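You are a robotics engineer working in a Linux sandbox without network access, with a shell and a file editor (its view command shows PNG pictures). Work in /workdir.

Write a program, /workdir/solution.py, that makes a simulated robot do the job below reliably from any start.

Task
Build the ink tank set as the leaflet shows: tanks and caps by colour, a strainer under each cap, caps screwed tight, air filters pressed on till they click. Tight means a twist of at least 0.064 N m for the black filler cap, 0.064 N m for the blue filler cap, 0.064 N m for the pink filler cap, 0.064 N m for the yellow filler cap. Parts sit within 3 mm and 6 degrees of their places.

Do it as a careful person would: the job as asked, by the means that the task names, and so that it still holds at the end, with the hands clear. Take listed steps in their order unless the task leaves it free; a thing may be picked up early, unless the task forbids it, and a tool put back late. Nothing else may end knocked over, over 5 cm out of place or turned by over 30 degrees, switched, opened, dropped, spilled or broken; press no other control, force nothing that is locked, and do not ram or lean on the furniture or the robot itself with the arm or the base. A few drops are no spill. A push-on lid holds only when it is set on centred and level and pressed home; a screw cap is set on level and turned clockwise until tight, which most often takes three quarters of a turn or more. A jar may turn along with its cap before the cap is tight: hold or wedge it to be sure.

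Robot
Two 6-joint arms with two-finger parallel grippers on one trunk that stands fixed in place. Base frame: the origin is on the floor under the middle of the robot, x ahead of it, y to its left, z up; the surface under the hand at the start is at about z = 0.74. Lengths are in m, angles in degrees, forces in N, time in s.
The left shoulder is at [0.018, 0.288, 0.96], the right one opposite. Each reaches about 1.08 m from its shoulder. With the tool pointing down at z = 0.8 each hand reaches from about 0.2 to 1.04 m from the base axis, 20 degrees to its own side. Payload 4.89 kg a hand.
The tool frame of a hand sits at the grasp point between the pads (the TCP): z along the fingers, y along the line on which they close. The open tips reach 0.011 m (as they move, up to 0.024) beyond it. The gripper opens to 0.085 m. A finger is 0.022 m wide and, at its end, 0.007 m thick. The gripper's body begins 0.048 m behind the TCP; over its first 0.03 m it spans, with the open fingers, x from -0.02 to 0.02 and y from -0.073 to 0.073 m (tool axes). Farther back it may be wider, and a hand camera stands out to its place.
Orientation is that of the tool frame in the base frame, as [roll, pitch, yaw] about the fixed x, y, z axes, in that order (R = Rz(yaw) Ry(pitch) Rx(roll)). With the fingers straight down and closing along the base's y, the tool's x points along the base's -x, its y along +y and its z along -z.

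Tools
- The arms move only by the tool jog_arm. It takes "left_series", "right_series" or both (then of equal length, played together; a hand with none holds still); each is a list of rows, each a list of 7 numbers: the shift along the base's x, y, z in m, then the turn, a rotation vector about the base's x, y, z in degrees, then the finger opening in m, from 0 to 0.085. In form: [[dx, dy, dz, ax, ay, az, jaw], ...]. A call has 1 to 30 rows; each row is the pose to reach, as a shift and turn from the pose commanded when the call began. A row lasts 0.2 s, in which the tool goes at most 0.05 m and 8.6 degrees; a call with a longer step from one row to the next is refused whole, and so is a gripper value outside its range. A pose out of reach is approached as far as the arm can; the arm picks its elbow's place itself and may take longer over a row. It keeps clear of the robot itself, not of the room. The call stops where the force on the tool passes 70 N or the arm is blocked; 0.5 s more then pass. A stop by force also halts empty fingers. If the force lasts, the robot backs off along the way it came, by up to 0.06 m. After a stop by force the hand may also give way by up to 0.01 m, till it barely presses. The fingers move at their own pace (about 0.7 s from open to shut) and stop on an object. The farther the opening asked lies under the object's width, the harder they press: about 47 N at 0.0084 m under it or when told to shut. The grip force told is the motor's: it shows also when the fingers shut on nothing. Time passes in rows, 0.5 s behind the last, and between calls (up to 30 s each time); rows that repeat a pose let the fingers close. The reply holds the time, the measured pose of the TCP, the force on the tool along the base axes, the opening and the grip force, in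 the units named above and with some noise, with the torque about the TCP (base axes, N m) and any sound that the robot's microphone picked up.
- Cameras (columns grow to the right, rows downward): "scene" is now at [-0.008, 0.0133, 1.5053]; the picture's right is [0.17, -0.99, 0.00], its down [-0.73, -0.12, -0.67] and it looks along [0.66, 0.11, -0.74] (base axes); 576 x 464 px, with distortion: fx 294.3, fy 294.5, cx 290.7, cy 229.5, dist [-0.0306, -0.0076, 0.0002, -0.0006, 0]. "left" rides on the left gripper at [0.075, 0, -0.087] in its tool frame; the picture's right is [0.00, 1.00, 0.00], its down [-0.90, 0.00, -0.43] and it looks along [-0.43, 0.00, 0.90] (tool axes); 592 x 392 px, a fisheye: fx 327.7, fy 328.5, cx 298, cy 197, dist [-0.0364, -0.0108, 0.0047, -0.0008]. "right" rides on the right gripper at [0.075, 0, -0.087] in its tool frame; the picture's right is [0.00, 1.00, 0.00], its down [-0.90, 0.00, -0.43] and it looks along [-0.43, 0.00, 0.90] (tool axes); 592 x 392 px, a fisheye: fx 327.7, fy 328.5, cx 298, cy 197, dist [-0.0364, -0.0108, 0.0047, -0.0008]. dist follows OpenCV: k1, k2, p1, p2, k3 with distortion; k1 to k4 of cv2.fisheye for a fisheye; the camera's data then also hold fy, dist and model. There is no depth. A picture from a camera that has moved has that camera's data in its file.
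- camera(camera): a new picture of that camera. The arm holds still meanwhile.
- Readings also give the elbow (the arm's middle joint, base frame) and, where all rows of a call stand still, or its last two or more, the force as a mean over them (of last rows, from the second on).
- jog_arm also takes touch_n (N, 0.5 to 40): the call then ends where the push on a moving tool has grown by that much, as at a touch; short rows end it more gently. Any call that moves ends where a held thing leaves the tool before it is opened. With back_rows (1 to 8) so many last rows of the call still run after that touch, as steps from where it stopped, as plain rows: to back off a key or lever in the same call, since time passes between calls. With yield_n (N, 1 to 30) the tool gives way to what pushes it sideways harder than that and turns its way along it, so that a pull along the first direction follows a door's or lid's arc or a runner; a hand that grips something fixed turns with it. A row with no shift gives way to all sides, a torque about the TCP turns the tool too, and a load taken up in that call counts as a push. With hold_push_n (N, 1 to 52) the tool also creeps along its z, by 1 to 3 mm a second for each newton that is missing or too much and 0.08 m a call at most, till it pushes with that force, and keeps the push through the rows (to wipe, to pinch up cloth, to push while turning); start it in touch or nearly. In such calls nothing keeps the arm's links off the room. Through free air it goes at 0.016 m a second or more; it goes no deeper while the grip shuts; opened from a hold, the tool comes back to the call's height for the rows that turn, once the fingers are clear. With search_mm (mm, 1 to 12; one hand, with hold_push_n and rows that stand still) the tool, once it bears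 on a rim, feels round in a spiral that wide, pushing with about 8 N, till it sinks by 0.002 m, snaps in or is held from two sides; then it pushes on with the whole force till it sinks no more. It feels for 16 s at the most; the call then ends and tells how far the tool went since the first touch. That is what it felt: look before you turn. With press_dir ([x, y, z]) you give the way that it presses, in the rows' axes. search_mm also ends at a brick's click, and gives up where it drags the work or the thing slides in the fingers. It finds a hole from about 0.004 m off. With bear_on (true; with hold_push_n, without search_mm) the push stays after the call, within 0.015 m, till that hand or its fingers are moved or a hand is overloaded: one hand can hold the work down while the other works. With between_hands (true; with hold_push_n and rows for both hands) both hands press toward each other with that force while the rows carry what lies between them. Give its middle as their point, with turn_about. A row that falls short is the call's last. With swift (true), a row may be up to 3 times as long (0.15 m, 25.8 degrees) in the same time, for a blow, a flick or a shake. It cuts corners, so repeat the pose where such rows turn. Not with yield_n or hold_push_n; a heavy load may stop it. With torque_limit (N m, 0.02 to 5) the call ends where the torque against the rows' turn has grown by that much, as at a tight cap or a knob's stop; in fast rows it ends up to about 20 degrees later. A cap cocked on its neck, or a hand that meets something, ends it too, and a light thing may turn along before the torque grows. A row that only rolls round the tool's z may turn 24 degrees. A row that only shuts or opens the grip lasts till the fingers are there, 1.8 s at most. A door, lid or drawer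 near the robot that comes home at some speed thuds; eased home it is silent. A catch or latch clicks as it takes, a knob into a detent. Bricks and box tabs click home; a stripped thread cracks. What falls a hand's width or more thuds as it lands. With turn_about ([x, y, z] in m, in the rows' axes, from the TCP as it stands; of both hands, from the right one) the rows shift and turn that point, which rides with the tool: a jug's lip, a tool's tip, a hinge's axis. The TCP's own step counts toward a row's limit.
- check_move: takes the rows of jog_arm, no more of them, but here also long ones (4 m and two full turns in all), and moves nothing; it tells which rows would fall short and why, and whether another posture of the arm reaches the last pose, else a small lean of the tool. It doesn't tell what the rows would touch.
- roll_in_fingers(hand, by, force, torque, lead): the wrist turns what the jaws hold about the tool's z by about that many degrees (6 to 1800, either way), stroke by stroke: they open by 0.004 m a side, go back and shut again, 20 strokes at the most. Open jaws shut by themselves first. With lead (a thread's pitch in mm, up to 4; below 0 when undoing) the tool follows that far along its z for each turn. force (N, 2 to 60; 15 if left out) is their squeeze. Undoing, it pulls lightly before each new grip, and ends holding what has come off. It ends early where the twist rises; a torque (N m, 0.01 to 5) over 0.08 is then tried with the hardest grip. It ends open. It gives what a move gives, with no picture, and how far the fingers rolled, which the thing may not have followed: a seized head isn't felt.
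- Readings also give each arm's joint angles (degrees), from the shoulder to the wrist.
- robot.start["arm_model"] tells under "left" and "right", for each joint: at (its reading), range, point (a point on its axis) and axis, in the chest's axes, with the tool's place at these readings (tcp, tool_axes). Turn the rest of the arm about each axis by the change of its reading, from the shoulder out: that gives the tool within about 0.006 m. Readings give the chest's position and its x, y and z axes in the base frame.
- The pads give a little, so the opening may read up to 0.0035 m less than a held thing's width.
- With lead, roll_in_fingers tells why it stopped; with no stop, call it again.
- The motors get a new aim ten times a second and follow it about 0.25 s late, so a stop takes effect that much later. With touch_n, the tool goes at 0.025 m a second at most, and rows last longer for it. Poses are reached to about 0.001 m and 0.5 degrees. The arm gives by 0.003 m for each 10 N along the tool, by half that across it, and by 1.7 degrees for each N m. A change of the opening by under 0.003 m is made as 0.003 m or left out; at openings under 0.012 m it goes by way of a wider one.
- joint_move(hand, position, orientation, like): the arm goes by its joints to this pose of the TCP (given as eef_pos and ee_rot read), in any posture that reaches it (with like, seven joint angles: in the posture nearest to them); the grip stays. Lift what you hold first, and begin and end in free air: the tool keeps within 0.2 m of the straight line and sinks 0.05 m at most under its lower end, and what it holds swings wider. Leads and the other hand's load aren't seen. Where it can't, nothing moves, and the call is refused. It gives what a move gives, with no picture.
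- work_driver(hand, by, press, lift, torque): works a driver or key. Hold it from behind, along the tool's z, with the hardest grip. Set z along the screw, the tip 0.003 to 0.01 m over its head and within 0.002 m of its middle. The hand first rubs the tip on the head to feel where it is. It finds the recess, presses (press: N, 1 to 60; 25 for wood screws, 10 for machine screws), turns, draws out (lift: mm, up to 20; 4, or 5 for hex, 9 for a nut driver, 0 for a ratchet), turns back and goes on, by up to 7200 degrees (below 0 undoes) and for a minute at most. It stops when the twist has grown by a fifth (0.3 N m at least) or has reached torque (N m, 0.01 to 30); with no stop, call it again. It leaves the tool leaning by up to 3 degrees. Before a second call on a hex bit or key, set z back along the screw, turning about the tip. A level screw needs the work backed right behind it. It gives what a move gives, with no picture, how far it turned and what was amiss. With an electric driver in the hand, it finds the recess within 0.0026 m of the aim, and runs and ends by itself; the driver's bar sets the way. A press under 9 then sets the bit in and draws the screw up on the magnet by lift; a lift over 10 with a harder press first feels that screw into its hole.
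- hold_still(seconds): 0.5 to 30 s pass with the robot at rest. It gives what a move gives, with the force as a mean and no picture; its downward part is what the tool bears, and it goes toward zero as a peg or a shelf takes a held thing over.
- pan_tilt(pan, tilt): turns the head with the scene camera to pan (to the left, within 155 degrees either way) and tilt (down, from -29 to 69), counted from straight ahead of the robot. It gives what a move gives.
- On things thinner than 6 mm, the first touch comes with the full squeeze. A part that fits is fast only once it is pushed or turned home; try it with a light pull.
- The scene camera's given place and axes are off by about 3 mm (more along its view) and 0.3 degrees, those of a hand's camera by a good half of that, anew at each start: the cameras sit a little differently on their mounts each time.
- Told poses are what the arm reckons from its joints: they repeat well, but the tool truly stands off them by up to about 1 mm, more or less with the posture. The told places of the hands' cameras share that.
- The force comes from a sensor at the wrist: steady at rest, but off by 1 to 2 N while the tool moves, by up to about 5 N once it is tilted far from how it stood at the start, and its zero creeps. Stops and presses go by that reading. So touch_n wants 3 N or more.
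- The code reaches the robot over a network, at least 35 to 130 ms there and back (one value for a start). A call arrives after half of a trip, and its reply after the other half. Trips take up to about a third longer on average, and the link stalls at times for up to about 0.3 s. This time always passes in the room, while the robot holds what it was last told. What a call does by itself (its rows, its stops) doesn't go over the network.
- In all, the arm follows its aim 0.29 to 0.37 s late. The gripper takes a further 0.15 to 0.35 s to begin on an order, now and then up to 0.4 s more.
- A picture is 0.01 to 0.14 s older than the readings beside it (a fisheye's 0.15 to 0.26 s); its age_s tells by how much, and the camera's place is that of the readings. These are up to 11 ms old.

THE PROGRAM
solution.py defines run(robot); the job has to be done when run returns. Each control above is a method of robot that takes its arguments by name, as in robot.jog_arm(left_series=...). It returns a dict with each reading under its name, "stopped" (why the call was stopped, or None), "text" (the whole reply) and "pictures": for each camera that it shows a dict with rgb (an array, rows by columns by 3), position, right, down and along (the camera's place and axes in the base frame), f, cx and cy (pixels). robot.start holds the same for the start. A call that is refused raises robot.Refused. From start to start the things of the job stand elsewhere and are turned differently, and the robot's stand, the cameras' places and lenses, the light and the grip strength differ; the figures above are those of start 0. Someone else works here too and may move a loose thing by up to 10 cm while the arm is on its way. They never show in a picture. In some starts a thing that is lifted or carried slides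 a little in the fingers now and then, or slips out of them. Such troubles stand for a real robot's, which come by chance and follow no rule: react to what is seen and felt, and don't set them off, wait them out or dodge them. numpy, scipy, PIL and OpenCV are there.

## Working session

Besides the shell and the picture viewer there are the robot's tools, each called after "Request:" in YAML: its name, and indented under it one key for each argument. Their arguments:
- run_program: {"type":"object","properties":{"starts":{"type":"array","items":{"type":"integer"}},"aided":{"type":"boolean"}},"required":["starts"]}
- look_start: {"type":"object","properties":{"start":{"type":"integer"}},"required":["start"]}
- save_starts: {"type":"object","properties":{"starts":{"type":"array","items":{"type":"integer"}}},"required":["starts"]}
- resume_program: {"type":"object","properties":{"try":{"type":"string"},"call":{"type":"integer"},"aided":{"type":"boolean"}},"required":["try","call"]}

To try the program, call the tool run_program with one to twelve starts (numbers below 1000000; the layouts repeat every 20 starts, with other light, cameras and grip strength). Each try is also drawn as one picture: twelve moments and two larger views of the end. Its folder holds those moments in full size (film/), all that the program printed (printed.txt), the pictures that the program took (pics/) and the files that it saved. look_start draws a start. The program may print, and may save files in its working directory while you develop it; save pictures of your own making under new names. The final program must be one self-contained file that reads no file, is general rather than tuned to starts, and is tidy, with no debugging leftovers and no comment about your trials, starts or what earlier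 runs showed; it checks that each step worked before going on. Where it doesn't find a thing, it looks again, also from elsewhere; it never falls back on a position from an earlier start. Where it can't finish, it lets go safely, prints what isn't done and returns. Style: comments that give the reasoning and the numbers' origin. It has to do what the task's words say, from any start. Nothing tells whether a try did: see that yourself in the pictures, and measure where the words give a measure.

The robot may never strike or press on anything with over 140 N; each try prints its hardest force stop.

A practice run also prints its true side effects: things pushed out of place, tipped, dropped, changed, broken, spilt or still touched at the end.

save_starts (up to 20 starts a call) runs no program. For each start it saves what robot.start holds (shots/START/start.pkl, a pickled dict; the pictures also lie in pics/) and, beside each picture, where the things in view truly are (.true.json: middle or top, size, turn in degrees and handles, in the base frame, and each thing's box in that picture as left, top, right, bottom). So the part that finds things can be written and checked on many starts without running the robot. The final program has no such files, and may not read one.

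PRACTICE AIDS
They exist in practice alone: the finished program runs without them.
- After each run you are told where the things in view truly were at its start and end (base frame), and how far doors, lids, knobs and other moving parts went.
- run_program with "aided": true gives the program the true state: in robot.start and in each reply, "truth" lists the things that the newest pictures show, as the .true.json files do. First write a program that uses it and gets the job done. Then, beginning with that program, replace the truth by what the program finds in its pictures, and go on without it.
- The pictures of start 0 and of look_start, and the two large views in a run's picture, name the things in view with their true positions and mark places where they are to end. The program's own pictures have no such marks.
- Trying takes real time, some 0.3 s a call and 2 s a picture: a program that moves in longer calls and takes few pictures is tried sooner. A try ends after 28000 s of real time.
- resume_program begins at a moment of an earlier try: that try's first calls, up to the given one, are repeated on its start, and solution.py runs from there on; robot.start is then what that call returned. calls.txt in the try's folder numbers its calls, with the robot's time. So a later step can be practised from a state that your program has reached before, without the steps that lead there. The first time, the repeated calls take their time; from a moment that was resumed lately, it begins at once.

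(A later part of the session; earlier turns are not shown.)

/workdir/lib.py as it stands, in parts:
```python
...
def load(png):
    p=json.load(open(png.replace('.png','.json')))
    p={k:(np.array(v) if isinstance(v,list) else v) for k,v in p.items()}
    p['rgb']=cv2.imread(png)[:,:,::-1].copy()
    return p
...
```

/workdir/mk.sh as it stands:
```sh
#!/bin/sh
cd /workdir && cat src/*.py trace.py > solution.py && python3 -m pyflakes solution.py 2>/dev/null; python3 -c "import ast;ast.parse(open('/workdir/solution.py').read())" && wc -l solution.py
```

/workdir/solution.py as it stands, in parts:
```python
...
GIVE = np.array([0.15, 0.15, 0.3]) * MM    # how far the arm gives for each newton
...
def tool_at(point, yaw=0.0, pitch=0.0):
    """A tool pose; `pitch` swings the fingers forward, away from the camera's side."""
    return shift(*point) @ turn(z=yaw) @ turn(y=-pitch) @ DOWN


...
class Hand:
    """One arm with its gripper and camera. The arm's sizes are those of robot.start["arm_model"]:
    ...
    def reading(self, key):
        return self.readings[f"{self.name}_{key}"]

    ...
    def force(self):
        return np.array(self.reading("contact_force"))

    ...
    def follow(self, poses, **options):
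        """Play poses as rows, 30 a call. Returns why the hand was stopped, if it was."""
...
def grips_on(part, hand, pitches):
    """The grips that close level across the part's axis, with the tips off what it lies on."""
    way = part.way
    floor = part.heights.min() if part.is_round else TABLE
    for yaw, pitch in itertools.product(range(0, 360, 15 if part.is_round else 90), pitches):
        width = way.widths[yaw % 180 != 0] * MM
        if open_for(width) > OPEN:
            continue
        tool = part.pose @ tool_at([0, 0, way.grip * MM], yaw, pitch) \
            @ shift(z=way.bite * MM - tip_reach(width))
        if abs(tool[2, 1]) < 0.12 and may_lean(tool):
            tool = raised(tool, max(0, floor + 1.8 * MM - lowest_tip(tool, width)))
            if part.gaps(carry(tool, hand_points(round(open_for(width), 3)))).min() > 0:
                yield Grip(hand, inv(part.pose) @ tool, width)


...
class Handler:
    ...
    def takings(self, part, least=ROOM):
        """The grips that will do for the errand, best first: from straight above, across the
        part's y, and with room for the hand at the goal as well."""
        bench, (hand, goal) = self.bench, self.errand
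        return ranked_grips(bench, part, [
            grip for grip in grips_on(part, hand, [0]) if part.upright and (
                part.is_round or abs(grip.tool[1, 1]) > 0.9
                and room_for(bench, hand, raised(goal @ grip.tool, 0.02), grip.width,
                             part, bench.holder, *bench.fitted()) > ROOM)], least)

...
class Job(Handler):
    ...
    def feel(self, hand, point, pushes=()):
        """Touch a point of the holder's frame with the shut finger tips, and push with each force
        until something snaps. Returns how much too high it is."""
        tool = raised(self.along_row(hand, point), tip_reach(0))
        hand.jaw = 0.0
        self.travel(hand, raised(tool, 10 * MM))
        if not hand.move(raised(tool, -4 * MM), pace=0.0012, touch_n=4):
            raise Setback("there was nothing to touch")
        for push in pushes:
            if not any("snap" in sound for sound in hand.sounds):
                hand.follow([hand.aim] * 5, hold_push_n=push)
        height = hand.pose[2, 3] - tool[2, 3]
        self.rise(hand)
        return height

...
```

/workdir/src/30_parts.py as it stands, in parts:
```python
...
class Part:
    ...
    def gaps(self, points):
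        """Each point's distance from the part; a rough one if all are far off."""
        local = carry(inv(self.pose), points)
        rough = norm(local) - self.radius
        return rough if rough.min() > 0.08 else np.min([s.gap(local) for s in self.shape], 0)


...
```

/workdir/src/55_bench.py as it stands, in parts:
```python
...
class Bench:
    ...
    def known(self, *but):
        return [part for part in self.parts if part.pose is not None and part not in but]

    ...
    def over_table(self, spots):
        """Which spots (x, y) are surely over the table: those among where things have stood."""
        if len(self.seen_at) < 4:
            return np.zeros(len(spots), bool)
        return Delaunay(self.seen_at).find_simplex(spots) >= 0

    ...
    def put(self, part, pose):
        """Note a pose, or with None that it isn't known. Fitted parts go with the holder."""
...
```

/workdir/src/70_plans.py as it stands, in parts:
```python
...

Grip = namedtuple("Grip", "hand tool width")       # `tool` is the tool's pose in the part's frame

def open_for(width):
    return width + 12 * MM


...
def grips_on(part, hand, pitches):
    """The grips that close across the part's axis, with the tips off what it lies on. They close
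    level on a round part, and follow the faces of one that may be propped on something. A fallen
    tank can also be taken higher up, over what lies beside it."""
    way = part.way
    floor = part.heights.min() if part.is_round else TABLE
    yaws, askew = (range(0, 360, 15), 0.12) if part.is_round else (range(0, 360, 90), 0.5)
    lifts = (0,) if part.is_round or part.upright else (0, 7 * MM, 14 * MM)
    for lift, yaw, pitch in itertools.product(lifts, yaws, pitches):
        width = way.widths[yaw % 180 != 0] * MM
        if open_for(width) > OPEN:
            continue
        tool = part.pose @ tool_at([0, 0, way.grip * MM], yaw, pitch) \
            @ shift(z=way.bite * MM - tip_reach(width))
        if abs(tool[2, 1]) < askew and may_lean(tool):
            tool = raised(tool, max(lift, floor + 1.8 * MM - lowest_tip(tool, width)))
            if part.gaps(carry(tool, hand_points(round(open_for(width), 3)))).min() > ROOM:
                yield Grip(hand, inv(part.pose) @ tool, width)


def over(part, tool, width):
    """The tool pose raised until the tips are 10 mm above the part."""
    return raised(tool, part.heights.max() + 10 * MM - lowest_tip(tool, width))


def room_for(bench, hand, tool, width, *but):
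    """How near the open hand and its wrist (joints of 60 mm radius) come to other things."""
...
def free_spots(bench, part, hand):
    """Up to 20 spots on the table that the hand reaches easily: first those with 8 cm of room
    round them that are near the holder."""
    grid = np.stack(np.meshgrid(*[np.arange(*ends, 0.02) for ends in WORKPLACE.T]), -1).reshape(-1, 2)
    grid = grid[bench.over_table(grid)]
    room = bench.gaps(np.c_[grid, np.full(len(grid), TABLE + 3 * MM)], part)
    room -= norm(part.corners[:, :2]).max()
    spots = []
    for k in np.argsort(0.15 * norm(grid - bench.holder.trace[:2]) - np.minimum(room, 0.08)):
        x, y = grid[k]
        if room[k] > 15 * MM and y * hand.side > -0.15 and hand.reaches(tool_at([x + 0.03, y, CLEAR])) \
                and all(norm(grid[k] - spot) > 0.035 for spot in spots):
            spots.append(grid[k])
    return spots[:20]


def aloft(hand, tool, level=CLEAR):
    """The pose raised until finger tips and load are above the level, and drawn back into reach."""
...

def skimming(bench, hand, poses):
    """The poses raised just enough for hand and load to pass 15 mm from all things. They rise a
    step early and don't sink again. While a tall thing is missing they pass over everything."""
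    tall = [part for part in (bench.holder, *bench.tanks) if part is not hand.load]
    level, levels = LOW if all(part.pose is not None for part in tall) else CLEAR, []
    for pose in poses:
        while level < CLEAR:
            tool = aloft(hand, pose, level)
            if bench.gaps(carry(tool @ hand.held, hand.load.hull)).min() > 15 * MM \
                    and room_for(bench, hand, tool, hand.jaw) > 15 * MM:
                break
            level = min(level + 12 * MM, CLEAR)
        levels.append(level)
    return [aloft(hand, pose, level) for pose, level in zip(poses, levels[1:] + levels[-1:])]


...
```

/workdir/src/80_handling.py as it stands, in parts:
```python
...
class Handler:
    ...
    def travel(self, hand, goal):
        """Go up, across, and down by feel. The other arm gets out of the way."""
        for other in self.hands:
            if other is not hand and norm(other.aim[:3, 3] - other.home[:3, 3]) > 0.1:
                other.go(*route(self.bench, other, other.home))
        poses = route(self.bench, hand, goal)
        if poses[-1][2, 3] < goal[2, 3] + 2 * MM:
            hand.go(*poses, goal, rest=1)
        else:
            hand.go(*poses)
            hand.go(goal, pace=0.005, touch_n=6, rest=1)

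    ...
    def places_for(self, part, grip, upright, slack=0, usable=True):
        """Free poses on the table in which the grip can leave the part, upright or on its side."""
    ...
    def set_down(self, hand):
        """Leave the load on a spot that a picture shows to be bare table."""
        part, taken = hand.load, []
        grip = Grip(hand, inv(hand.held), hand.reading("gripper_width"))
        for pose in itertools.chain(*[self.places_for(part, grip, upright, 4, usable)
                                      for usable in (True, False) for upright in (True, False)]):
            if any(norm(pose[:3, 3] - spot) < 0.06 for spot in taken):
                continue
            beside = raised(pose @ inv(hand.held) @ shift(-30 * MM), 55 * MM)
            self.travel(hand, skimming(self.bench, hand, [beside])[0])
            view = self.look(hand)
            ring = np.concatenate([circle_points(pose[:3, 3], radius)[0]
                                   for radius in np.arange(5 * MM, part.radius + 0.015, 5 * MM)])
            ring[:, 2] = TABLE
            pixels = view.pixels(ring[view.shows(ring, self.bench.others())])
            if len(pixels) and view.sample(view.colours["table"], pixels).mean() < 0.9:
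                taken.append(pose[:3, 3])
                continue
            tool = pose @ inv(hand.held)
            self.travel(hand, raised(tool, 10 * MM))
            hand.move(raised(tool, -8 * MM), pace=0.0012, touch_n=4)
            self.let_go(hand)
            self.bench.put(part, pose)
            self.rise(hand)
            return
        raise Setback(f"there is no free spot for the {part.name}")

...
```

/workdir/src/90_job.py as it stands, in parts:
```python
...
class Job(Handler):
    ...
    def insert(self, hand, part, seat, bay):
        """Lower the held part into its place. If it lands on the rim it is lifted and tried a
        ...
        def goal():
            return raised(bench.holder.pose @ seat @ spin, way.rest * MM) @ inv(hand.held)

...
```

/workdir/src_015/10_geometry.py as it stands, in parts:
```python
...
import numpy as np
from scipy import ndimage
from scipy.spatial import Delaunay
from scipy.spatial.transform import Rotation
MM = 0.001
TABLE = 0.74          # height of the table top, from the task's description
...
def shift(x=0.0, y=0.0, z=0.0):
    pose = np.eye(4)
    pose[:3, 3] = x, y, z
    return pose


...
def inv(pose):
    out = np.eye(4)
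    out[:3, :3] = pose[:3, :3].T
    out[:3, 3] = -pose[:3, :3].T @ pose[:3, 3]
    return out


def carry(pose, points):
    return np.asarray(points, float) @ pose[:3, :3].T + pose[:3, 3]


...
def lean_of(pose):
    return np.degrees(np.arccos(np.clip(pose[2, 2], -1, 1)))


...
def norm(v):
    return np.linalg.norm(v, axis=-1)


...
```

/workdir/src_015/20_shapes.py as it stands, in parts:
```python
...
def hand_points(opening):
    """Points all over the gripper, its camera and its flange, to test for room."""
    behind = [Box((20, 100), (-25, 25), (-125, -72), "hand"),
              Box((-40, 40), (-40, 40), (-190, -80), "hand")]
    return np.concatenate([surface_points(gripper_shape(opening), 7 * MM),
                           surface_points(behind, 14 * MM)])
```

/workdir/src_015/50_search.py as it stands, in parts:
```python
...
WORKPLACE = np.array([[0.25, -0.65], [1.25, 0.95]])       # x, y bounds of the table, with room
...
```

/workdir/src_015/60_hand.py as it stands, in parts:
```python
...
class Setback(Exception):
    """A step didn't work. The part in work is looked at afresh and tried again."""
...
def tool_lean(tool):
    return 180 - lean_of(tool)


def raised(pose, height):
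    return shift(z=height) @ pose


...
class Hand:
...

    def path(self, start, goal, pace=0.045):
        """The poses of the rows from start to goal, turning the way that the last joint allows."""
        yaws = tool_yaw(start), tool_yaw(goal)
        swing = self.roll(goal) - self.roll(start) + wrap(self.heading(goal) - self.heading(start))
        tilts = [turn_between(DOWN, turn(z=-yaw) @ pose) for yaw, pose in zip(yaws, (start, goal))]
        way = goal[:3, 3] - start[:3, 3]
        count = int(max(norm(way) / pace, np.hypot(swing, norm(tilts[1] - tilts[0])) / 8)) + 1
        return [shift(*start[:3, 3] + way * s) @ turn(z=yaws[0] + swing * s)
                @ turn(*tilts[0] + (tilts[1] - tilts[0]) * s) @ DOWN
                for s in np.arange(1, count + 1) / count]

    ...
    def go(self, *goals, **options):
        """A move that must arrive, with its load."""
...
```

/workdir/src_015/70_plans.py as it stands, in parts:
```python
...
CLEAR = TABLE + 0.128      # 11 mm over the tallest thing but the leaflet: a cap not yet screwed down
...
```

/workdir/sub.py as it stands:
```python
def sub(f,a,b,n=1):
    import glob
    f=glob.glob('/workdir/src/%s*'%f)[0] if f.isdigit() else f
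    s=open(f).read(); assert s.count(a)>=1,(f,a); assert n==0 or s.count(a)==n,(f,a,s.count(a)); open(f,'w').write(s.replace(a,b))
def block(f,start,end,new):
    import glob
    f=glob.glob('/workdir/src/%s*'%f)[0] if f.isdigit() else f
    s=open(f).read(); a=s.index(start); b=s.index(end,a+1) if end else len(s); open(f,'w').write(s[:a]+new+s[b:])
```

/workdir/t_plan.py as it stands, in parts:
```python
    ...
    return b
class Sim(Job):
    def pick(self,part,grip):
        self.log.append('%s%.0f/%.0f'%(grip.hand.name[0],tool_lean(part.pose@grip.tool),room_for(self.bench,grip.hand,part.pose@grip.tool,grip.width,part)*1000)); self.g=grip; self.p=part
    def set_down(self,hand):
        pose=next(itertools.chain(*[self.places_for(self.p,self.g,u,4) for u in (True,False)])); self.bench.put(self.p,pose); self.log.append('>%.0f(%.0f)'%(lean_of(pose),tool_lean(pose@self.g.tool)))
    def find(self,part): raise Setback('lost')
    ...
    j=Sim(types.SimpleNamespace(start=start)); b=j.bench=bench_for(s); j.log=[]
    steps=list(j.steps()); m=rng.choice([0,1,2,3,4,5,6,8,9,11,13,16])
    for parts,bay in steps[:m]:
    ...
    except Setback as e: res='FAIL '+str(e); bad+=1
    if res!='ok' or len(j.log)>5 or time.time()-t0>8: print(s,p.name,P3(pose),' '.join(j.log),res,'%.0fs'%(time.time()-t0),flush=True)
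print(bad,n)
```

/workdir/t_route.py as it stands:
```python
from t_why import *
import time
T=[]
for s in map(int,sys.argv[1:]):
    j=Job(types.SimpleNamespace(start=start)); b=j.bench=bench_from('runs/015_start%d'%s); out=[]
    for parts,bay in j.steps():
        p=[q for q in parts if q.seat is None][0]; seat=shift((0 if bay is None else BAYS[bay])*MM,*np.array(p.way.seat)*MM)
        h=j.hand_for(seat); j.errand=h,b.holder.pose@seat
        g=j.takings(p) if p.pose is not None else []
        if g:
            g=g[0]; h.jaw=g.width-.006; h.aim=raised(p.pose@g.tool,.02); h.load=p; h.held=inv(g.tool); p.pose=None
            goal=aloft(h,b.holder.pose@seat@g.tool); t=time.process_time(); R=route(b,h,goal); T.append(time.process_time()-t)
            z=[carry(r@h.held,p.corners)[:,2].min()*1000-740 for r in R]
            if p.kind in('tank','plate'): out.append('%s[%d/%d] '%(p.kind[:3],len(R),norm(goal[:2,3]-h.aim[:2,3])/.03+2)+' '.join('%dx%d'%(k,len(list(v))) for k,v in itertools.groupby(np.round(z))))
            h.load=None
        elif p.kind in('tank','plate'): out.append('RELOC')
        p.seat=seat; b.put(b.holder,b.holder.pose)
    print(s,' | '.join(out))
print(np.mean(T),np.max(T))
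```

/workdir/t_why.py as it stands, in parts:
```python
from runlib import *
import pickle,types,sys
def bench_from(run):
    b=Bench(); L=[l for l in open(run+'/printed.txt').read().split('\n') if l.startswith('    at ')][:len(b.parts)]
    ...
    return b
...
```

```bash
cd /workdir; export OMP_NUM_THREADS=1 OPENBLAS_NUM_THREADS=1; cat > /tmp/e.py <<'E'
import sys; sys.path.insert(0,'/workdir')
from sub import *
sub('10','''from scipy import ndimage
''','''from scipy import ndimage, sparse
from scipy.sparse.csgraph import dijkstra
''')
sub('70','''Grip = namedtuple''','''CELL = 12 * MM             # ways and free spots are planned on a grid over the workplace
GRID = np.stack(np.meshgrid(*[np.arange(*ends, CELL) for ends in WORKPLACE.T], indexing="ij"), -1)

Grip = namedtuple''')
sub('70','''    grid = np.stack(np.meshgrid(*[np.arange(*ends, 0.02) for ends in WORKPLACE.T]), -1).reshape(-1, 2)
    grid = grid[bench.over_table(grid)]
''','''    grid = GRID[::2, ::2][bench.over_table(GRID[::2, ::2])]
''')
sub('55','return np.zeros(len(spots), bool)','return np.zeros(spots.shape[:-1], bool)')
block('70','def skimming',None,'''def cells_of(points):
    cells = np.round((np.asarray(points)[..., :2] - WORKPLACE[0]) / CELL).astype(int)
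    return tuple(np.clip(cells, 0, np.array(GRID.shape[:2]) - 1).T)


def least_heights(bench, hand, poses):
    """For each cell, how high the TCP has to be for hand, wrist and load to pass 20 mm beside or
    10 mm over all things, leaning as in any of the poses and turned any way."""
    tall = [part for part in (bench.holder, *bench.tanks) if part is not hand.load]
    skims = hand.load and all(part.pose is not None for part in tall)
    tops = np.full(GRID.shape[:2], (LOW if skims else CLEAR) - 10 * MM)
    for part in bench.known():
        points = carry(part.pose, part.hull)
        np.maximum.at(tops, cells_of(points), points[:, 2] + (part is bench.leaflet) * 0.04)
    body = hand_points(round(hand.jaw, 3))
    if hand.load:
        body = np.r_[body, carry(hand.held, hand.load.hull)]
    body = np.concatenate([body @ pose[:3, :3].T for pose in poses])
    wrist = np.concatenate([hand.wrist(pose) - pose[:3, 3] for pose in poses])
    radii = np.r_[norm(body[:, :2]), norm(wrist[:, :2]) + 0.06] + 20 * MM
    depths = np.r_[-body[:, 2], 0.06 - wrist[:, 2]] + 10 * MM
    return np.max([cv2.dilate(tops, cv2.getStructuringElement(cv2.MORPH_ELLIPSE, (2 * ring + 1,) * 2))
                   + depths[radii > (ring - 0.5) * CELL].max()
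                   for ring in range(1, round(radii.max() / CELL - 0.01) + 1)], 0)


def cheapest_line(costs, start, end):
    """The points of the grid on the cheapest way from start to end, given each cell's cost."""
    index = np.arange(costs.size).reshape(costs.shape)
    pairs = [(index[1:], index[:-1]), (index[:, 1:], index[:, :-1]),
             (index[1:, 1:], index[:-1, :-1]), (index[1:, :-1], index[:-1, 1:])]
    a, b = (np.concatenate([pair[k].ravel() for pair in pairs]) for k in (0, 1))
    points, costs = GRID.reshape(-1, 2), costs.ravel()
    graph = sparse.csr_matrix((norm(points[a] - points[b]) * (costs[a] + costs[b]), (a, b)),
                              shape=(costs.size,) * 2)
    onward = dijkstra(graph, False, index[cells_of(end)], return_predecessors=True)[1]
    cells = [index[cells_of(start)]]
    while onward[cells[-1]] >= 0:
        cells.append(onward[cells[-1]])
    return points[cells]


def route(bench, hand, goal):
    """The poses from above the hand to the goal, or as near above it as is safe. An empty hand
    passes over all but the leaflet. A load goes round things and stays over the table, since
    what slips out at a hand's height bounces far."""
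    start = hand.aim
    ends = np.array([start[:2, 3], goal[:2, 3]])
    heights = least_heights(bench, hand, hand.path(goal, start)[::-4] + [goal])
    costs = 0.02 + heights - heights.min()      # twice the way is as bad as 2 cm more height
    costs += norm(GRID - hand.base[:2]) > max(0.7, *norm(ends - hand.base[:2])) + CELL
    if hand.load:
        costs += 0.1 * ~bench.over_table(GRID)
    line = np.r_[ends[:1], cheapest_line(costs, *ends)[2:-2], ends[1:]]
    along = np.r_[0, np.cumsum(norm(np.diff(line, axis=0)))]
    poses = [start] + hand.path(start, goal, least=int(along[-1] / 0.04) + 1)
    marks = np.linspace(0, along[-1], 4 * len(poses) - 3)       # four to a step
    spots = np.stack([np.interp(marks, along, coordinate) for coordinate in line.T], 1)
    levels = ndimage.maximum_filter1d(heights[cells_of(spots)], 9)
    if not hand.load:
        levels = np.maximum(levels, np.linspace(start[2, 3], goal[2, 3], len(levels)))
    poses = [shift(*[*spot, level] - pose[:3, 3]) @ pose
             for pose, spot, level in zip(poses, spots[::4], levels[::4])]
    if goal[2, 3] > levels[-1]:
        poses.append(goal)
    return [aloft(hand, pose, TABLE) for pose in poses]
''')
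sub('60','def path(self, start, goal, pace=0.045):','def path(self, start, goal, pace=0.045, least=1):')
sub('60','''norm(tilts[1] - tilts[0])) / 8)) + 1
''','''norm(tilts[1] - tilts[0])) / 8)) + 1
        count = max(count, least)
''')
sub('80','''        if poses[-1][2, 3] < goal[2, 3] + 2 * MM:
            hand.go(*poses, goal, rest=1)''','''        if norm(poses[-1][:3, 3] - goal[:3, 3]) < 5 * MM:
            hand.go(*poses, goal, rest=1)''')
sub('80','''            self.travel(hand, skimming(self.bench, hand, [beside])[0])
''','''            hand.go(*route(self.bench, hand, beside), rest=2)
''')
E
python3 /tmp/e.py; sed -i "s/'%dx%d'%(k,len(list(v))) for k,v in itertools.groupby(np.round(z))/'%dx%d'%(k,len(list(v))) for k,v in itertools.groupby(np.round(np.array(z)\/10)*10)/" t_route.py; timeout 300 python3 t_route.py 34 35 36 37 38 39 40 41 42 43 44 45
```

```text
34 tan[18/13] 60x6 40x11 130x1 | tan[18/9] 40x14 110x3 130x1 | tan[14/15] 40x11 110x2 130x1 | tan[8/8] 40x5 110x2 130x1 | pla[30/12] 40x15 110x5 120x9 130x1
35 tan[21/14] 100x3 60x1 40x16 130x1 | tan[14/8] 40x9 70x1 110x3 130x1 | tan[13/13] 40x10 110x2 130x1 | tan[11/10] 40x7 70x1 110x2 130x1 | pla[14/12] 120x2 70x1 40x3 110x2 120x5 130x1
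36 tan[8/9] 40x1 60x3 40x3 130x1 | tan[14/6] 40x9 70x1 110x3 130x1 | tan[24/16] 40x1 30x2 40x2 60x3 30x2 40x1 30x5 40x4 70x1 110x2 130x1 | tan[14/10] 40x10 70x1 110x2 130x1 | pla[14/11] 40x6 110x2 120x5 130x1
37 tan[28/13] 60x4 40x23 130x1 | tan[17/7] 100x2 40x10 70x1 110x3 130x1 | tan[13/13] 40x10 110x2 130x1 | tan[26/6] 40x19 110x6 130x1 | pla[19/11] 40x8 110x3 120x7 130x1
38 tan[13/14] 60x1 100x2 40x1 100x4 60x1 40x3 130x1 | tan[10/7] 40x6 70x1 110x2 130x1 | tan[17/18] 40x2 60x1 100x2 60x2 40x7 110x2 130x1 | tan[13/14] 40x9 110x3 130x1 | pla[12/12] 80x2 40x3 110x2 120x4 130x1
39 tan[8/8] 60x2 40x5 130x1 | tan[16/6] 40x11 70x1 110x3 130x1 | tan[20/14] 40x8 60x3 40x5 70x1 110x2 130x1 | tan[10/9] 40x7 110x2 130x1 | pla[14/10] 150x2 110x1 40x4 110x2 120x4 130x1
40 tan[25/12] 40x10 60x2 100x6 60x1 40x5 130x1 | tan[24/10] 40x1 60x4 40x2 70x6 40x6 70x1 110x3 130x1 | tan[21/18] 40x13 70x5 110x2 130x1 | tan[15/11] 40x3 70x4 40x4 70x1 110x2 130x1 | pla[11/12] 40x2 50x1 110x2 120x5 130x1
41 tan[13/15] 40x12 130x1 | tan[12/8] 40x8 70x1 110x2 130x1 | tan[17/15] 40x13 70x1 110x2 130x1 | RELOC | pla[23/11] 120x3 100x2 110x4 120x13 130x1
42 tan[13/14] 40x12 130x1 | tan[25/11] 40x20 70x1 110x3 130x1 | tan[18/20] 40x15 110x2 130x1 | tan[29/11] 40x24 70x1 110x3 130x1 | pla[10/11] 110x2 50x1 110x2 120x4 130x1
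43 tan[13/14] 40x1 100x5 60x1 40x5 130x1 | tan[9/10] 40x5 70x1 110x2 130x1 | tan[15/16] 40x10 70x1 110x3 130x1 | tan[18/9] 40x9 50x1 70x3 110x4 130x1 | pla[30/10] 120x2 60x1 40x14 110x4 120x8 130x1
44 tan[28/14] 40x1 30x13 40x1 30x2 40x1 30x2 40x7 130x1 | tan[10/6] 70x2 40x5 110x2 130x1 | tan[25/14] 40x21 70x1 110x2 130x1 | tan[14/12] 40x8 70x2 110x3 130x1 | pla[13/10] 40x4 110x2 120x6 130x1
45 tan[19/11] 60x5 40x13 130x1 | tan[10/9] 40x6 70x1 110x2 130x1 | tan[20/15] 40x16 70x1 110x2 130x1 | tan[20/13] 40x16 70x1 110x2 130x1 | pla[10/11] 60x2 110x1 120x6 130x1
0.038999027511363436 0.044009982999999975
```

```bash
cd /workdir; export OMP_NUM_THREADS=1 OPENBLAS_NUM_THREADS=1; python3 - <<'E'
s=open('t_plan.py').read()
a=s.index('class Sim'); b=s.index('rng=')
s=s[:a]+'''GAPS=[]
def check(j,h,goal,tag):
    R=route(j.bench,h,goal); P=[R[0]]
    for r in R[1:]: P+=h.path(P[-1],r,0.02)
    g=1;zs=[]
    for r in P:
        pts=carry(r,hand_points(round(h.jaw,3))[::2])
        if h.load: pts=np.r_[pts,carry(r@h.held,h.load.hull)]; zs.append(pts[:,2].min()-TABLE)
        g=min(g,j.bench.gaps(pts).min(),pts[:,2].min()-TABLE,j.bench.gaps(h.wrist(r)).min()-.06)
    roll=max(abs(h.roll(r)) for r in P); GAPS.append((g,np.median(zs) if zs else np.nan,roll,norm(R[-1][:2,3]-goal[:2,3]),max(r[2,3] for r in R[len(R)//2:])))
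    if g<.006 or roll>172: j.log.append('!!%s gap %.0f roll %.0f'%(tag,g*1000,roll)); j.flag=True
class Sim(Job):
    flag=False
    def pick(self,part,grip):
        h=grip.hand; t=part.pose@grip.tool
        self.log.append('%s%.0f/%.0f'%(h.name[0],tool_lean(t),room_for(self.bench,h,t,grip.width,part)*1000)); self.g=grip; self.p=part
        h.aim=h.home; h.jaw=open_for(grip.width); check(self,h,over(part,t,grip.width),'to'); h.aim=raised(t,.02)
    def set_down(self,hand):
        pose=next(itertools.chain(*[self.places_for(self.p,self.g,u,4) for u in (True,False)]))
        hand.load,hand.held,hand.jaw=self.p,inv(self.g.tool),self.g.width-.006; self.p.pose=None
        check(self,hand,raised(pose@self.g.tool@shift(-.03),.055),'carry'); hand.load=None
        self.bench.put(self.p,pose); self.log.append('>%.0f(%.0f)'%(lean_of(pose),tool_lean(pose@self.g.tool)))
    def find(self,part): raise Setback('lost')
'''+s[b:]
s=s.replace("if res!='ok' or len","if res!='ok' or j.flag or len").replace('print(bad,n)','print(bad,n); print(np.nanpercentile(GAPS,[0,10,50,90,100],axis=0).round(3)*[1000,1000,1,1000,1000])')
open('t_plan.py','w').write(s)
E
(timeout 550 python3 t_plan.py 1 20 21 22 23 > /tmp/p1.txt 2>&1 &) ; timeout 550 python3 t_plan.py 2 24 25 26 27 > /tmp/p2.txt 2>&1; sleep 20; cat /tmp/p1.txt /tmp/p2.txt
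```

```text
20 strainer (633.3 -173.8 765.0) yaw 9.92 lean 180.00 r50/17 !!carry gap 5 roll 51 >90(40) l35/26 >0(55) l0/31 ok 4s
20 pink cap (503.6 80.4 754.5) yaw 109.15 lean 90.00 l35/89 >0(55) l0/27 !!to gap 5 roll 41 ok 1s
20 strainer (670.2 -183.3 746.3) yaw 94.43 lean 78.00 l23/14 !!carry gap 6 roll 73 >0(55) l0/31 ok 1s
20 blue tank (500.3 405.0 758.0) yaw -13.80 lean 90.00 l50/1 !!to gap 5 roll 41 >0(40) l0/44 !!to gap 6 roll 90 ok 1s
20 strainer (747.4 -174.5 740.0) yaw 165.36 lean 0.00 r0/18 !!carry gap 6 roll 6 >0(0) l0/20 ok 2s
20 strainer (731.1 -234.7 765.0) yaw 54.19 lean 180.00 l35/16 !!carry gap 6 roll 74 >90(55) r35/18 >0(55) l0/30 ok 4s
21 blue tank (465.8 157.6 758.0) yaw -68.30 lean 90.00 r35/9 !!carry gap 5 roll 85 >0(55) l0/20 ok 1s
21 cover plate (689.1 499.1 740.0) yaw 144.59 lean 0.00  FAIL no hand can get at the cover plate 0s
22 black cap (589.4 72.1 740.0) yaw -87.01 lean 0.00 l0/24 !!to gap 6 roll 114 ok 0s
22 pink cap (440.9 -87.8 764.6) yaw -178.63 lean 180.00 l35/36 !!carry gap 5 roll 34 >90(55) r35/36 >0(55) l0/29 !!to gap 6 roll 41 ok 4s
23 air filter (724.0 38.3 740.0) yaw 71.06 lean 0.00 l0/11 !!to gap 5 roll 41 ok 0s
1 56
[[   5.     35.      0.15    0.    830.  ]
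 [   7.     38.     40.98    0.    849.  ]
 [  36.     53.     61.16    0.    938.  ]
 [  72.    163.    114.53    0.    971.  ]
 [ 101.    269.    161.59   24.   1044.  ]]
25 black tank (555.9 430.6 768.0) yaw -63.35 lean 90.00 l0/57 >90(0) r35/19 >0(55) l0/61 !!to gap 5 roll 46 ok 2s
25 pink cap (504.9 111.9 754.5) yaw -142.14 lean 90.00 r35/110 !!carry gap 6 roll 74 >0(55) l0/52 ok 1s
25 black tank (705.6 422.8 768.0) yaw -103.09 lean 90.00 l35/16 >0(55) l0/52 !!to gap 5 roll 41 ok 1s
25 black tank (582.0 473.9 758.0) yaw 31.29 lean 90.00 l0/40 >90(0) r35/9 >0(55) l0/57 !!to gap 5 roll 44 ok 3s
25 black tank (610.3 492.2 768.0) yaw -17.38 lean 90.00 l35/6 >0(55) l0/52 !!to gap 5 roll 41 ok 1s
25 pink cap (583.4 38.7 754.5) yaw 83.30 lean 90.00 l35/91 !!carry gap 6 roll 88 >0(55) l0/50 ok 1s
26 air filter (807.6 -51.4 760.0) yaw -127.75 lean 180.00 l35/12 >90(55) r35/33 >0(55) l0/37 ok 8s
26 strainer (846.8 -230.2 740.0) yaw 18.13 lean 0.00 r0/36 !!carry gap 6 roll 3 >0(0) l0/19 ok 1s
26 air filter (762.5 -63.2 760.0) yaw 111.97 lean 180.00 r35/9 !!to gap 6 roll 91 >90(55) l35/42 >0(55) l0/18 ok 5s
27 strainer (879.1 2.1 746.3) yaw 85.13 lean 78.00  FAIL no hand can get at the strainer 0s
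1 56
[[   5.     35.      2.35    0.    821.  ]
 [   7.     41.     40.98    0.    859.  ]
 [  23.     83.     46.56    0.    936.  ]
 [  73.    178.    127.5     0.    971.  ]
 [ 112.    259.    166.49   36.   1036.  ]]
```

```bash
cd /workdir; export OMP_NUM_THREADS=1 OPENBLAS_NUM_THREADS=1; cat > /tmp/e.py <<'E'
import sys; sys.path.insert(0,'/workdir')
from sub import *
sub('70','''points[:, 2] + (part is bench.leaflet) * 0.04)
''','''points[:, 2])
        if part is bench.leaflet:       # it comes first, and is known less well
            tops = cv2.dilate(tops, np.ones((5, 5), np.uint8))
''')
E
python3 /tmp/e.py; sed -i 's/m=rng.choice(\[0,1,2,3,4,5,6,8,9,11,13,16\])/m=rng.choice(eval(os.environ.get("M","[0,1,2,3,4,5,6,8,9,11,13,16]")))/; s/if g<.006 or/if g<.004 or/' t_plan.py; M="[4]" timeout 550 python3 t_plan.py 2 20 21 22 23 24 25 26 27 28 29
```

```text
20 cover plate (756.5 333.8 740.0) yaw -13.14 lean 0.00  FAIL no hand can get at the cover plate 0s
21 cover plate (599.1 502.3 740.0) yaw -142.99 lean 0.00  FAIL no hand can get at the cover plate 0s
21 cover plate (704.7 350.7 740.0) yaw -131.50 lean 0.00  FAIL no hand can get at the cover plate 0s
21 cover plate (602.1 485.8 740.0) yaw -119.03 lean 0.00  FAIL no hand can get at the cover plate 0s
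21 cover plate (734.9 433.0 740.0) yaw -167.61 lean 0.00  FAIL no hand can get at the cover plate 0s
22 cover plate (623.3 360.8 740.0) yaw -99.74 lean 0.00  FAIL no hand can get at the cover plate 0s
22 cover plate (766.2 488.5 740.0) yaw -29.08 lean 0.00  FAIL no hand can get at the cover plate 0s
22 cover plate (699.9 488.7 740.0) yaw -127.70 lean 0.00  FAIL no hand can get at the cover plate 0s
24 cover plate (760.8 434.6 740.0) yaw -176.02 lean 0.00  FAIL no hand can get at the cover plate 0s
24 cover plate (759.5 525.6 740.0) yaw -50.90 lean 0.00  FAIL no hand can get at the cover plate 0s
24 cover plate (790.8 489.0 740.0) yaw -98.27 lean 0.00  FAIL no hand can get at the cover plate 0s
25 cover plate (775.9 494.6 740.0) yaw -106.16 lean 0.00  FAIL no hand can get at the cover plate 0s
25 cover plate (829.2 392.9 740.0) yaw -156.59 lean 0.00  FAIL no hand can get at the cover plate 0s
26 cover plate (805.6 462.7 740.0) yaw 35.04 lean 0.00  FAIL no hand can get at the cover plate 0s
26 cover plate (814.2 271.2 740.0) yaw 10.57 lean 0.00  FAIL no hand can get at the cover plate 0s
27 cover plate (740.9 541.9 740.0) yaw 153.85 lean 0.00  FAIL no hand can get at the cover plate 0s
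27 cover plate (667.3 441.7 740.0) yaw -34.09 lean 0.00  FAIL no hand can get at the cover plate 0s
27 cover plate (720.6 410.2 740.0) yaw -1.41 lean 0.00  FAIL no hand can get at the cover plate 0s
28 cover plate (870.7 597.1 740.0) yaw 40.26 lean 0.00  FAIL no hand can get at the cover plate 0s
28 cover plate (887.4 601.7 740.0) yaw -34.33 lean 0.00  FAIL no hand can get at the cover plate 0s
28 cover plate (926.0 576.1 740.0) yaw 122.06 lean 0.00  FAIL no hand can get at the cover plate 0s
28 cover plate (810.8 579.2 740.0) yaw -106.45 lean 0.00  FAIL no hand can get at the cover plate 0s
29 cover plate (841.3 528.0 740.0) yaw -31.57 lean 0.00  FAIL no hand can get at the cover plate 0s
29 cover plate (853.0 521.3 740.0) yaw -16.23 lean 0.00  FAIL no hand can get at the cover plate 0s
24 140
[[   6.     35.      6.51    0.    809.  ]
 [  22.     35.     40.98    0.    911.  ]
 [  67.     74.     56.67    0.    916.  ]
 [  75.    149.    113.28    0.    928.  ]
 [  86.    166.    166.74    3.   1001.  ]]
```

```bash
cd /workdir; export OMP_NUM_THREADS=1 OPENBLAS_NUM_THREADS=1; cat > /tmp/e.py <<'E'
import sys; sys.path.insert(0,'/workdir')
from sub import *
sub('70','''    level on a round part, and follow the faces of one that may be propped on something. A fallen
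    tank can also be taken higher up, over what lies beside it."""''','''    level on a round part, and follow the faces of one that may be propped on something. To get
    past what lies beside them, the plate can be taken off its middle and a fallen tank higher up."""''')
sub('70','''    lifts = (0,) if part.is_round or part.upright else (0, 7 * MM, 14 * MM)
    for lift, yaw, pitch in itertools.product(lifts, yaws, pitches):''','''    alongs = (0, -35, 35, -70, 70) if part.kind == "plate" else (0,)
    lifts = (0, 7, 14) if part.kind == "tank" and not part.upright else (0,)
    for along, lift, yaw, pitch in itertools.product(alongs, lifts, yaws, pitches):''')
sub('70','tool_at([0, 0, way.grip * MM], yaw, pitch)','tool_at([along * MM, 0, way.grip * MM], yaw, pitch)')
sub('70','max(lift, floor','max(lift * MM, floor')
sub('80','''from straight above, across the
        part's y, and with room for the hand at the goal as well."""''','''from straight above, across the
        middle of the part's y, and with room for the hand at the goal as well."""''')
sub('80','''part.is_round or abs(grip.tool[1, 1]) > 0.9
''','''part.is_round or abs(grip.tool[1, 1]) > 0.9 and abs(grip.tool[0, 3]) < 10 * MM
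''')
E
python3 /tmp/e.py; M="[4]" timeout 550 python3 t_plan.py 2 20 21 22 23 24 25 26 27 28 29 | cut -c1-120; grep -n "jog_arm" runs/015_start43/calls.txt | sed -n 1,2p | cut -c1-150; grep -E "^ *(45[6-9]|460)\b" runs/015_start43/calls.txt | cut -c1-150
cat src/*.py > solution.py; cat >> solution.py <<'E'

def run(robot):
    h=Hand(robot,'left',dict(robot.start)); h.jaw=0.0
    print(h.pose[:3,3],h.force)
    for push in (18,28,38,50):
        give=h.force*GIVE*[1,1,0]*GAIN
        h.follow([shift(*give)@h.aim]*5,hold_push_n=push); print(push,(h.pose[:3,3]*1000).round(1),h.force,h.reading('ft_torque'),h.sounds)
        if h.sounds: break
GAIN=0
E
```

```text
21 cover plate (734.9 433.0 740.0) yaw -167.61 lean 0.00 l0/-1 !!carry gap 2 roll 96 >0(0) l0/33 ok 0s
24 cover plate (760.8 434.6 740.0) yaw -176.02 lean 0.00  FAIL no hand can get at the cover plate 1s
24 cover plate (759.5 525.6 740.0) yaw -50.90 lean 0.00  FAIL no hand can get at the cover plate 1s
24 cover plate (790.8 489.0 740.0) yaw -98.27 lean 0.00  FAIL no hand can get at the cover plate 1s
3 140
[[   2.     35.      5.75    0.    817.  ]
 [  19.     35.     40.98    0.    844.  ]
 [  66.     52.     40.98    0.    916.  ]
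 [  75.    169.     90.8     0.    928.  ]
 [  86.    246.    166.74   15.   1031.  ]]
1:1 2.8 s jog_arm
2:2 4.6 s jog_arm
456 949.4 s jog_arm
457 951.0 s jog_arm
458 954.0 s jog_arm
459 955.8 s jog_arm
460 957.7 s jog_arm
```

Request:
resume_program:
  try: "015_start43"
  call: 458

```text
start 43: the program ran to its end; ended at 961 s after 4 calls; force stops 0; side effects: ink filter is still touched; picture: runs/016_start43/film.png
truly, at the start (base frame, m): tank holder middle [0.811, 0.201, 0.754], turned 54.0 degrees; black ink tank middle [0.661, 0.513, 0.786], turned 101.0 degrees; ink strainer middle [0.884, -0.002, 0.752], turned -11.0 degrees; blue ink tank middle [0.661, 0.393, 0.786], turned 97.0 degrees; ink strainer middle [0.759, -0.141, 0.752], turned 10.0 degrees; pink ink tank middle [0.614, 0.599, 0.786], turned 151.0 degrees; ink strainer middle [0.71, -0.153, 0.752], turned -23.0 degrees; yellow ink tank middle [0.757, 0.462, 0.786], turned -73.0 degrees; ink strainer middle [0.892, -0.151, 0.752], turned 158.0 degrees; tank cover plate middle [0.88, 0.436, 0.754], turned -88.0 degrees; black filler cap middle [0.766, 0.034, 0.752], turned 114.0 degrees; air filter middle [0.637, 0.098, 0.75], turned 147.0 degrees; blue filler cap middle [0.624, -0.139, 0.752], turned 60.0 degrees; air filter middle [0.683, -0.05, 0.75], turned 27.0 degrees; pink filler cap middle [0.605, -0.034, 0.752], turned -27.0 degrees; air filter middle [0.69, -0.211, 0.75], turned 148.0 degrees
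truly, at the end (base frame, m): tank holder middle [0.812, 0.2, 0.754], turned 54.0 degrees; black ink tank middle [0.759, 0.142, 0.794], turned 54.0 degrees; ink strainer middle [0.829, 0.22, 0.835], turned -18.0 degrees; blue ink tank middle [0.79, 0.184, 0.794], turned 54.0 degrees; ink strainer middle [0.799, 0.178, 0.835], turned 4.0 degrees; pink ink tank middle [0.82, 0.226, 0.794], turned 53.0 degrees; ink strainer middle [0.768, 0.136, 0.835], turned -31.0 degrees; yellow ink tank middle [0.851, 0.269, 0.794], turned 54.0 degrees; ink strainer middle [0.859, 0.263, 0.835], turned 152.0 degrees; tank cover plate middle [0.805, 0.205, 0.82], turned 54.0 degrees; black filler cap middle [0.768, 0.135, 0.838], turned 108.0 degrees; air filter middle [0.745, 0.152, 0.834], turned 126.0 degrees; blue filler cap middle [0.799, 0.178, 0.838], turned 54.0 degrees; air filter middle [0.776, 0.195, 0.834], turned 22.0 degrees; pink filler cap middle [0.829, 0.22, 0.838], turned -34.0 degrees; air filter middle [0.69, -0.211, 0.75], turned 148.0 degrees
[0.7752 0.1942 0.8692] [-0.3 -0.5  1.1]
18 [775.7 194.3 868.7] [-3.9  0.2 17. ] [0.19, 0.01, 0.04] []
28 [776.4 193.7 868. ] [-2.8  0.6 28. ] [0.12, 0.05, 0.04] []
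38 [776.7 194.1 867.9] [-4.7  0.4 38.1] [0.13, 0.14, 0.05] []
50 [776.6 193.8 867.8] [-5.9  2.5 49.3] [0.24, 0.24, 0.06] []
```

```bash
cd /workdir; sed -i 's/^GAIN=0/GAIN=1.5/' solution.py
```

```text
(no output)
```

Request:
resume_program:
  try: "015_start43"
  call: 458

```text
start 43: the program ran to its end; ended at 958 s after 2 calls; force stops 0; side effects: ink filter is still touched; picture: runs/017_start43/film.png
truly, at the start (base frame, m): tank holder middle [0.811, 0.201, 0.754], turned 54.0 degrees; black ink tank middle [0.661, 0.513, 0.786], turned 101.0 degrees; ink strainer middle [0.884, -0.002, 0.752], turned -11.0 degrees; blue ink tank middle [0.661, 0.393, 0.786], turned 97.0 degrees; ink strainer middle [0.759, -0.141, 0.752], turned 10.0 degrees; pink ink tank middle [0.614, 0.599, 0.786], turned 151.0 degrees; ink strainer middle [0.71, -0.153, 0.752], turned -23.0 degrees; yellow ink tank middle [0.757, 0.462, 0.786], turned -73.0 degrees; ink strainer middle [0.892, -0.151, 0.752], turned 158.0 degrees; tank cover plate middle [0.88, 0.436, 0.754], turned -88.0 degrees; black filler cap middle [0.766, 0.034, 0.752], turned 114.0 degrees; air filter middle [0.637, 0.098, 0.75], turned 147.0 degrees; blue filler cap middle [0.624, -0.139, 0.752], turned 60.0 degrees; air filter middle [0.683, -0.05, 0.75], turned 27.0 degrees; pink filler cap middle [0.605, -0.034, 0.752], turned -27.0 degrees; air filter middle [0.69, -0.211, 0.75], turned 148.0 degrees
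truly, at the end (base frame, m): tank holder middle [0.812, 0.2, 0.754], turned 54.0 degrees; black ink tank middle [0.759, 0.142, 0.794], turned 54.0 degrees; blue ink tank middle [0.789, 0.184, 0.794], turned 54.0 degrees; pink ink tank middle [0.82, 0.226, 0.794], turned 53.0 degrees; yellow ink tank middle [0.85, 0.269, 0.794], turned 54.0 degrees; tank cover plate middle [0.804, 0.205, 0.82], turned 54.0 degrees; black filler cap middle [0.768, 0.135, 0.838], turned 108.0 degrees; air filter middle [0.745, 0.152, 0.834], turned 126.0 degrees; blue filler cap middle [0.798, 0.178, 0.838], turned 53.0 degrees; air filter middle [0.775, 0.195, 0.834], turned 22.0 degrees; pink filler cap middle [0.828, 0.22, 0.838], turned -34.0 degrees; air filter middle [0.69, -0.211, 0.75], turned 148.0 degrees; yellow filler cap middle [0.859, 0.262, 0.838], turned 149.0 degrees; air filter middle [0.72, -0.259, 0.75], turned 8.0 degrees; cover rest middle [0.88, 0.436, 0.746], turned -88.0 degrees; leaflet middle [1.046, 0.025, 0.873], turned -83.0 degrees
[0.7752 0.1942 0.8692] [-0.3 -0.5  1.1]
18 [775.4 194.2 868.8] [-1.8  0.7 17.3] [0.11, 0.02, 0.03] []
28 [775.4 194.  867.6] [-2.7  1.5 27.6] [0.14, 0.18, 0.05] ['snap']
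```

```bash
cd /workdir; export OMP_NUM_THREADS=1 OPENBLAS_NUM_THREADS=1; cat > /tmp/e.py <<'E'
import sys; sys.path.insert(0,'/workdir')
from sub import *
sub('90','''                hand.follow([hand.aim] * 5, hold_push_n=push)
''','''                # The loaded arm creeps sideways, which would jam a filter on its pin: give way.
                relief = shift(*1.5 * hand.force[:2] * GIVE[:2])
                hand.follow([relief @ hand.aim] * 5, hold_push_n=push)
''')
E
python3 /tmp/e.py; ./mk.sh; python3 -c "import solution"; python3 -m pyflakes solution.py 2>/dev/null | head
```

```text
1887 solution.py
```

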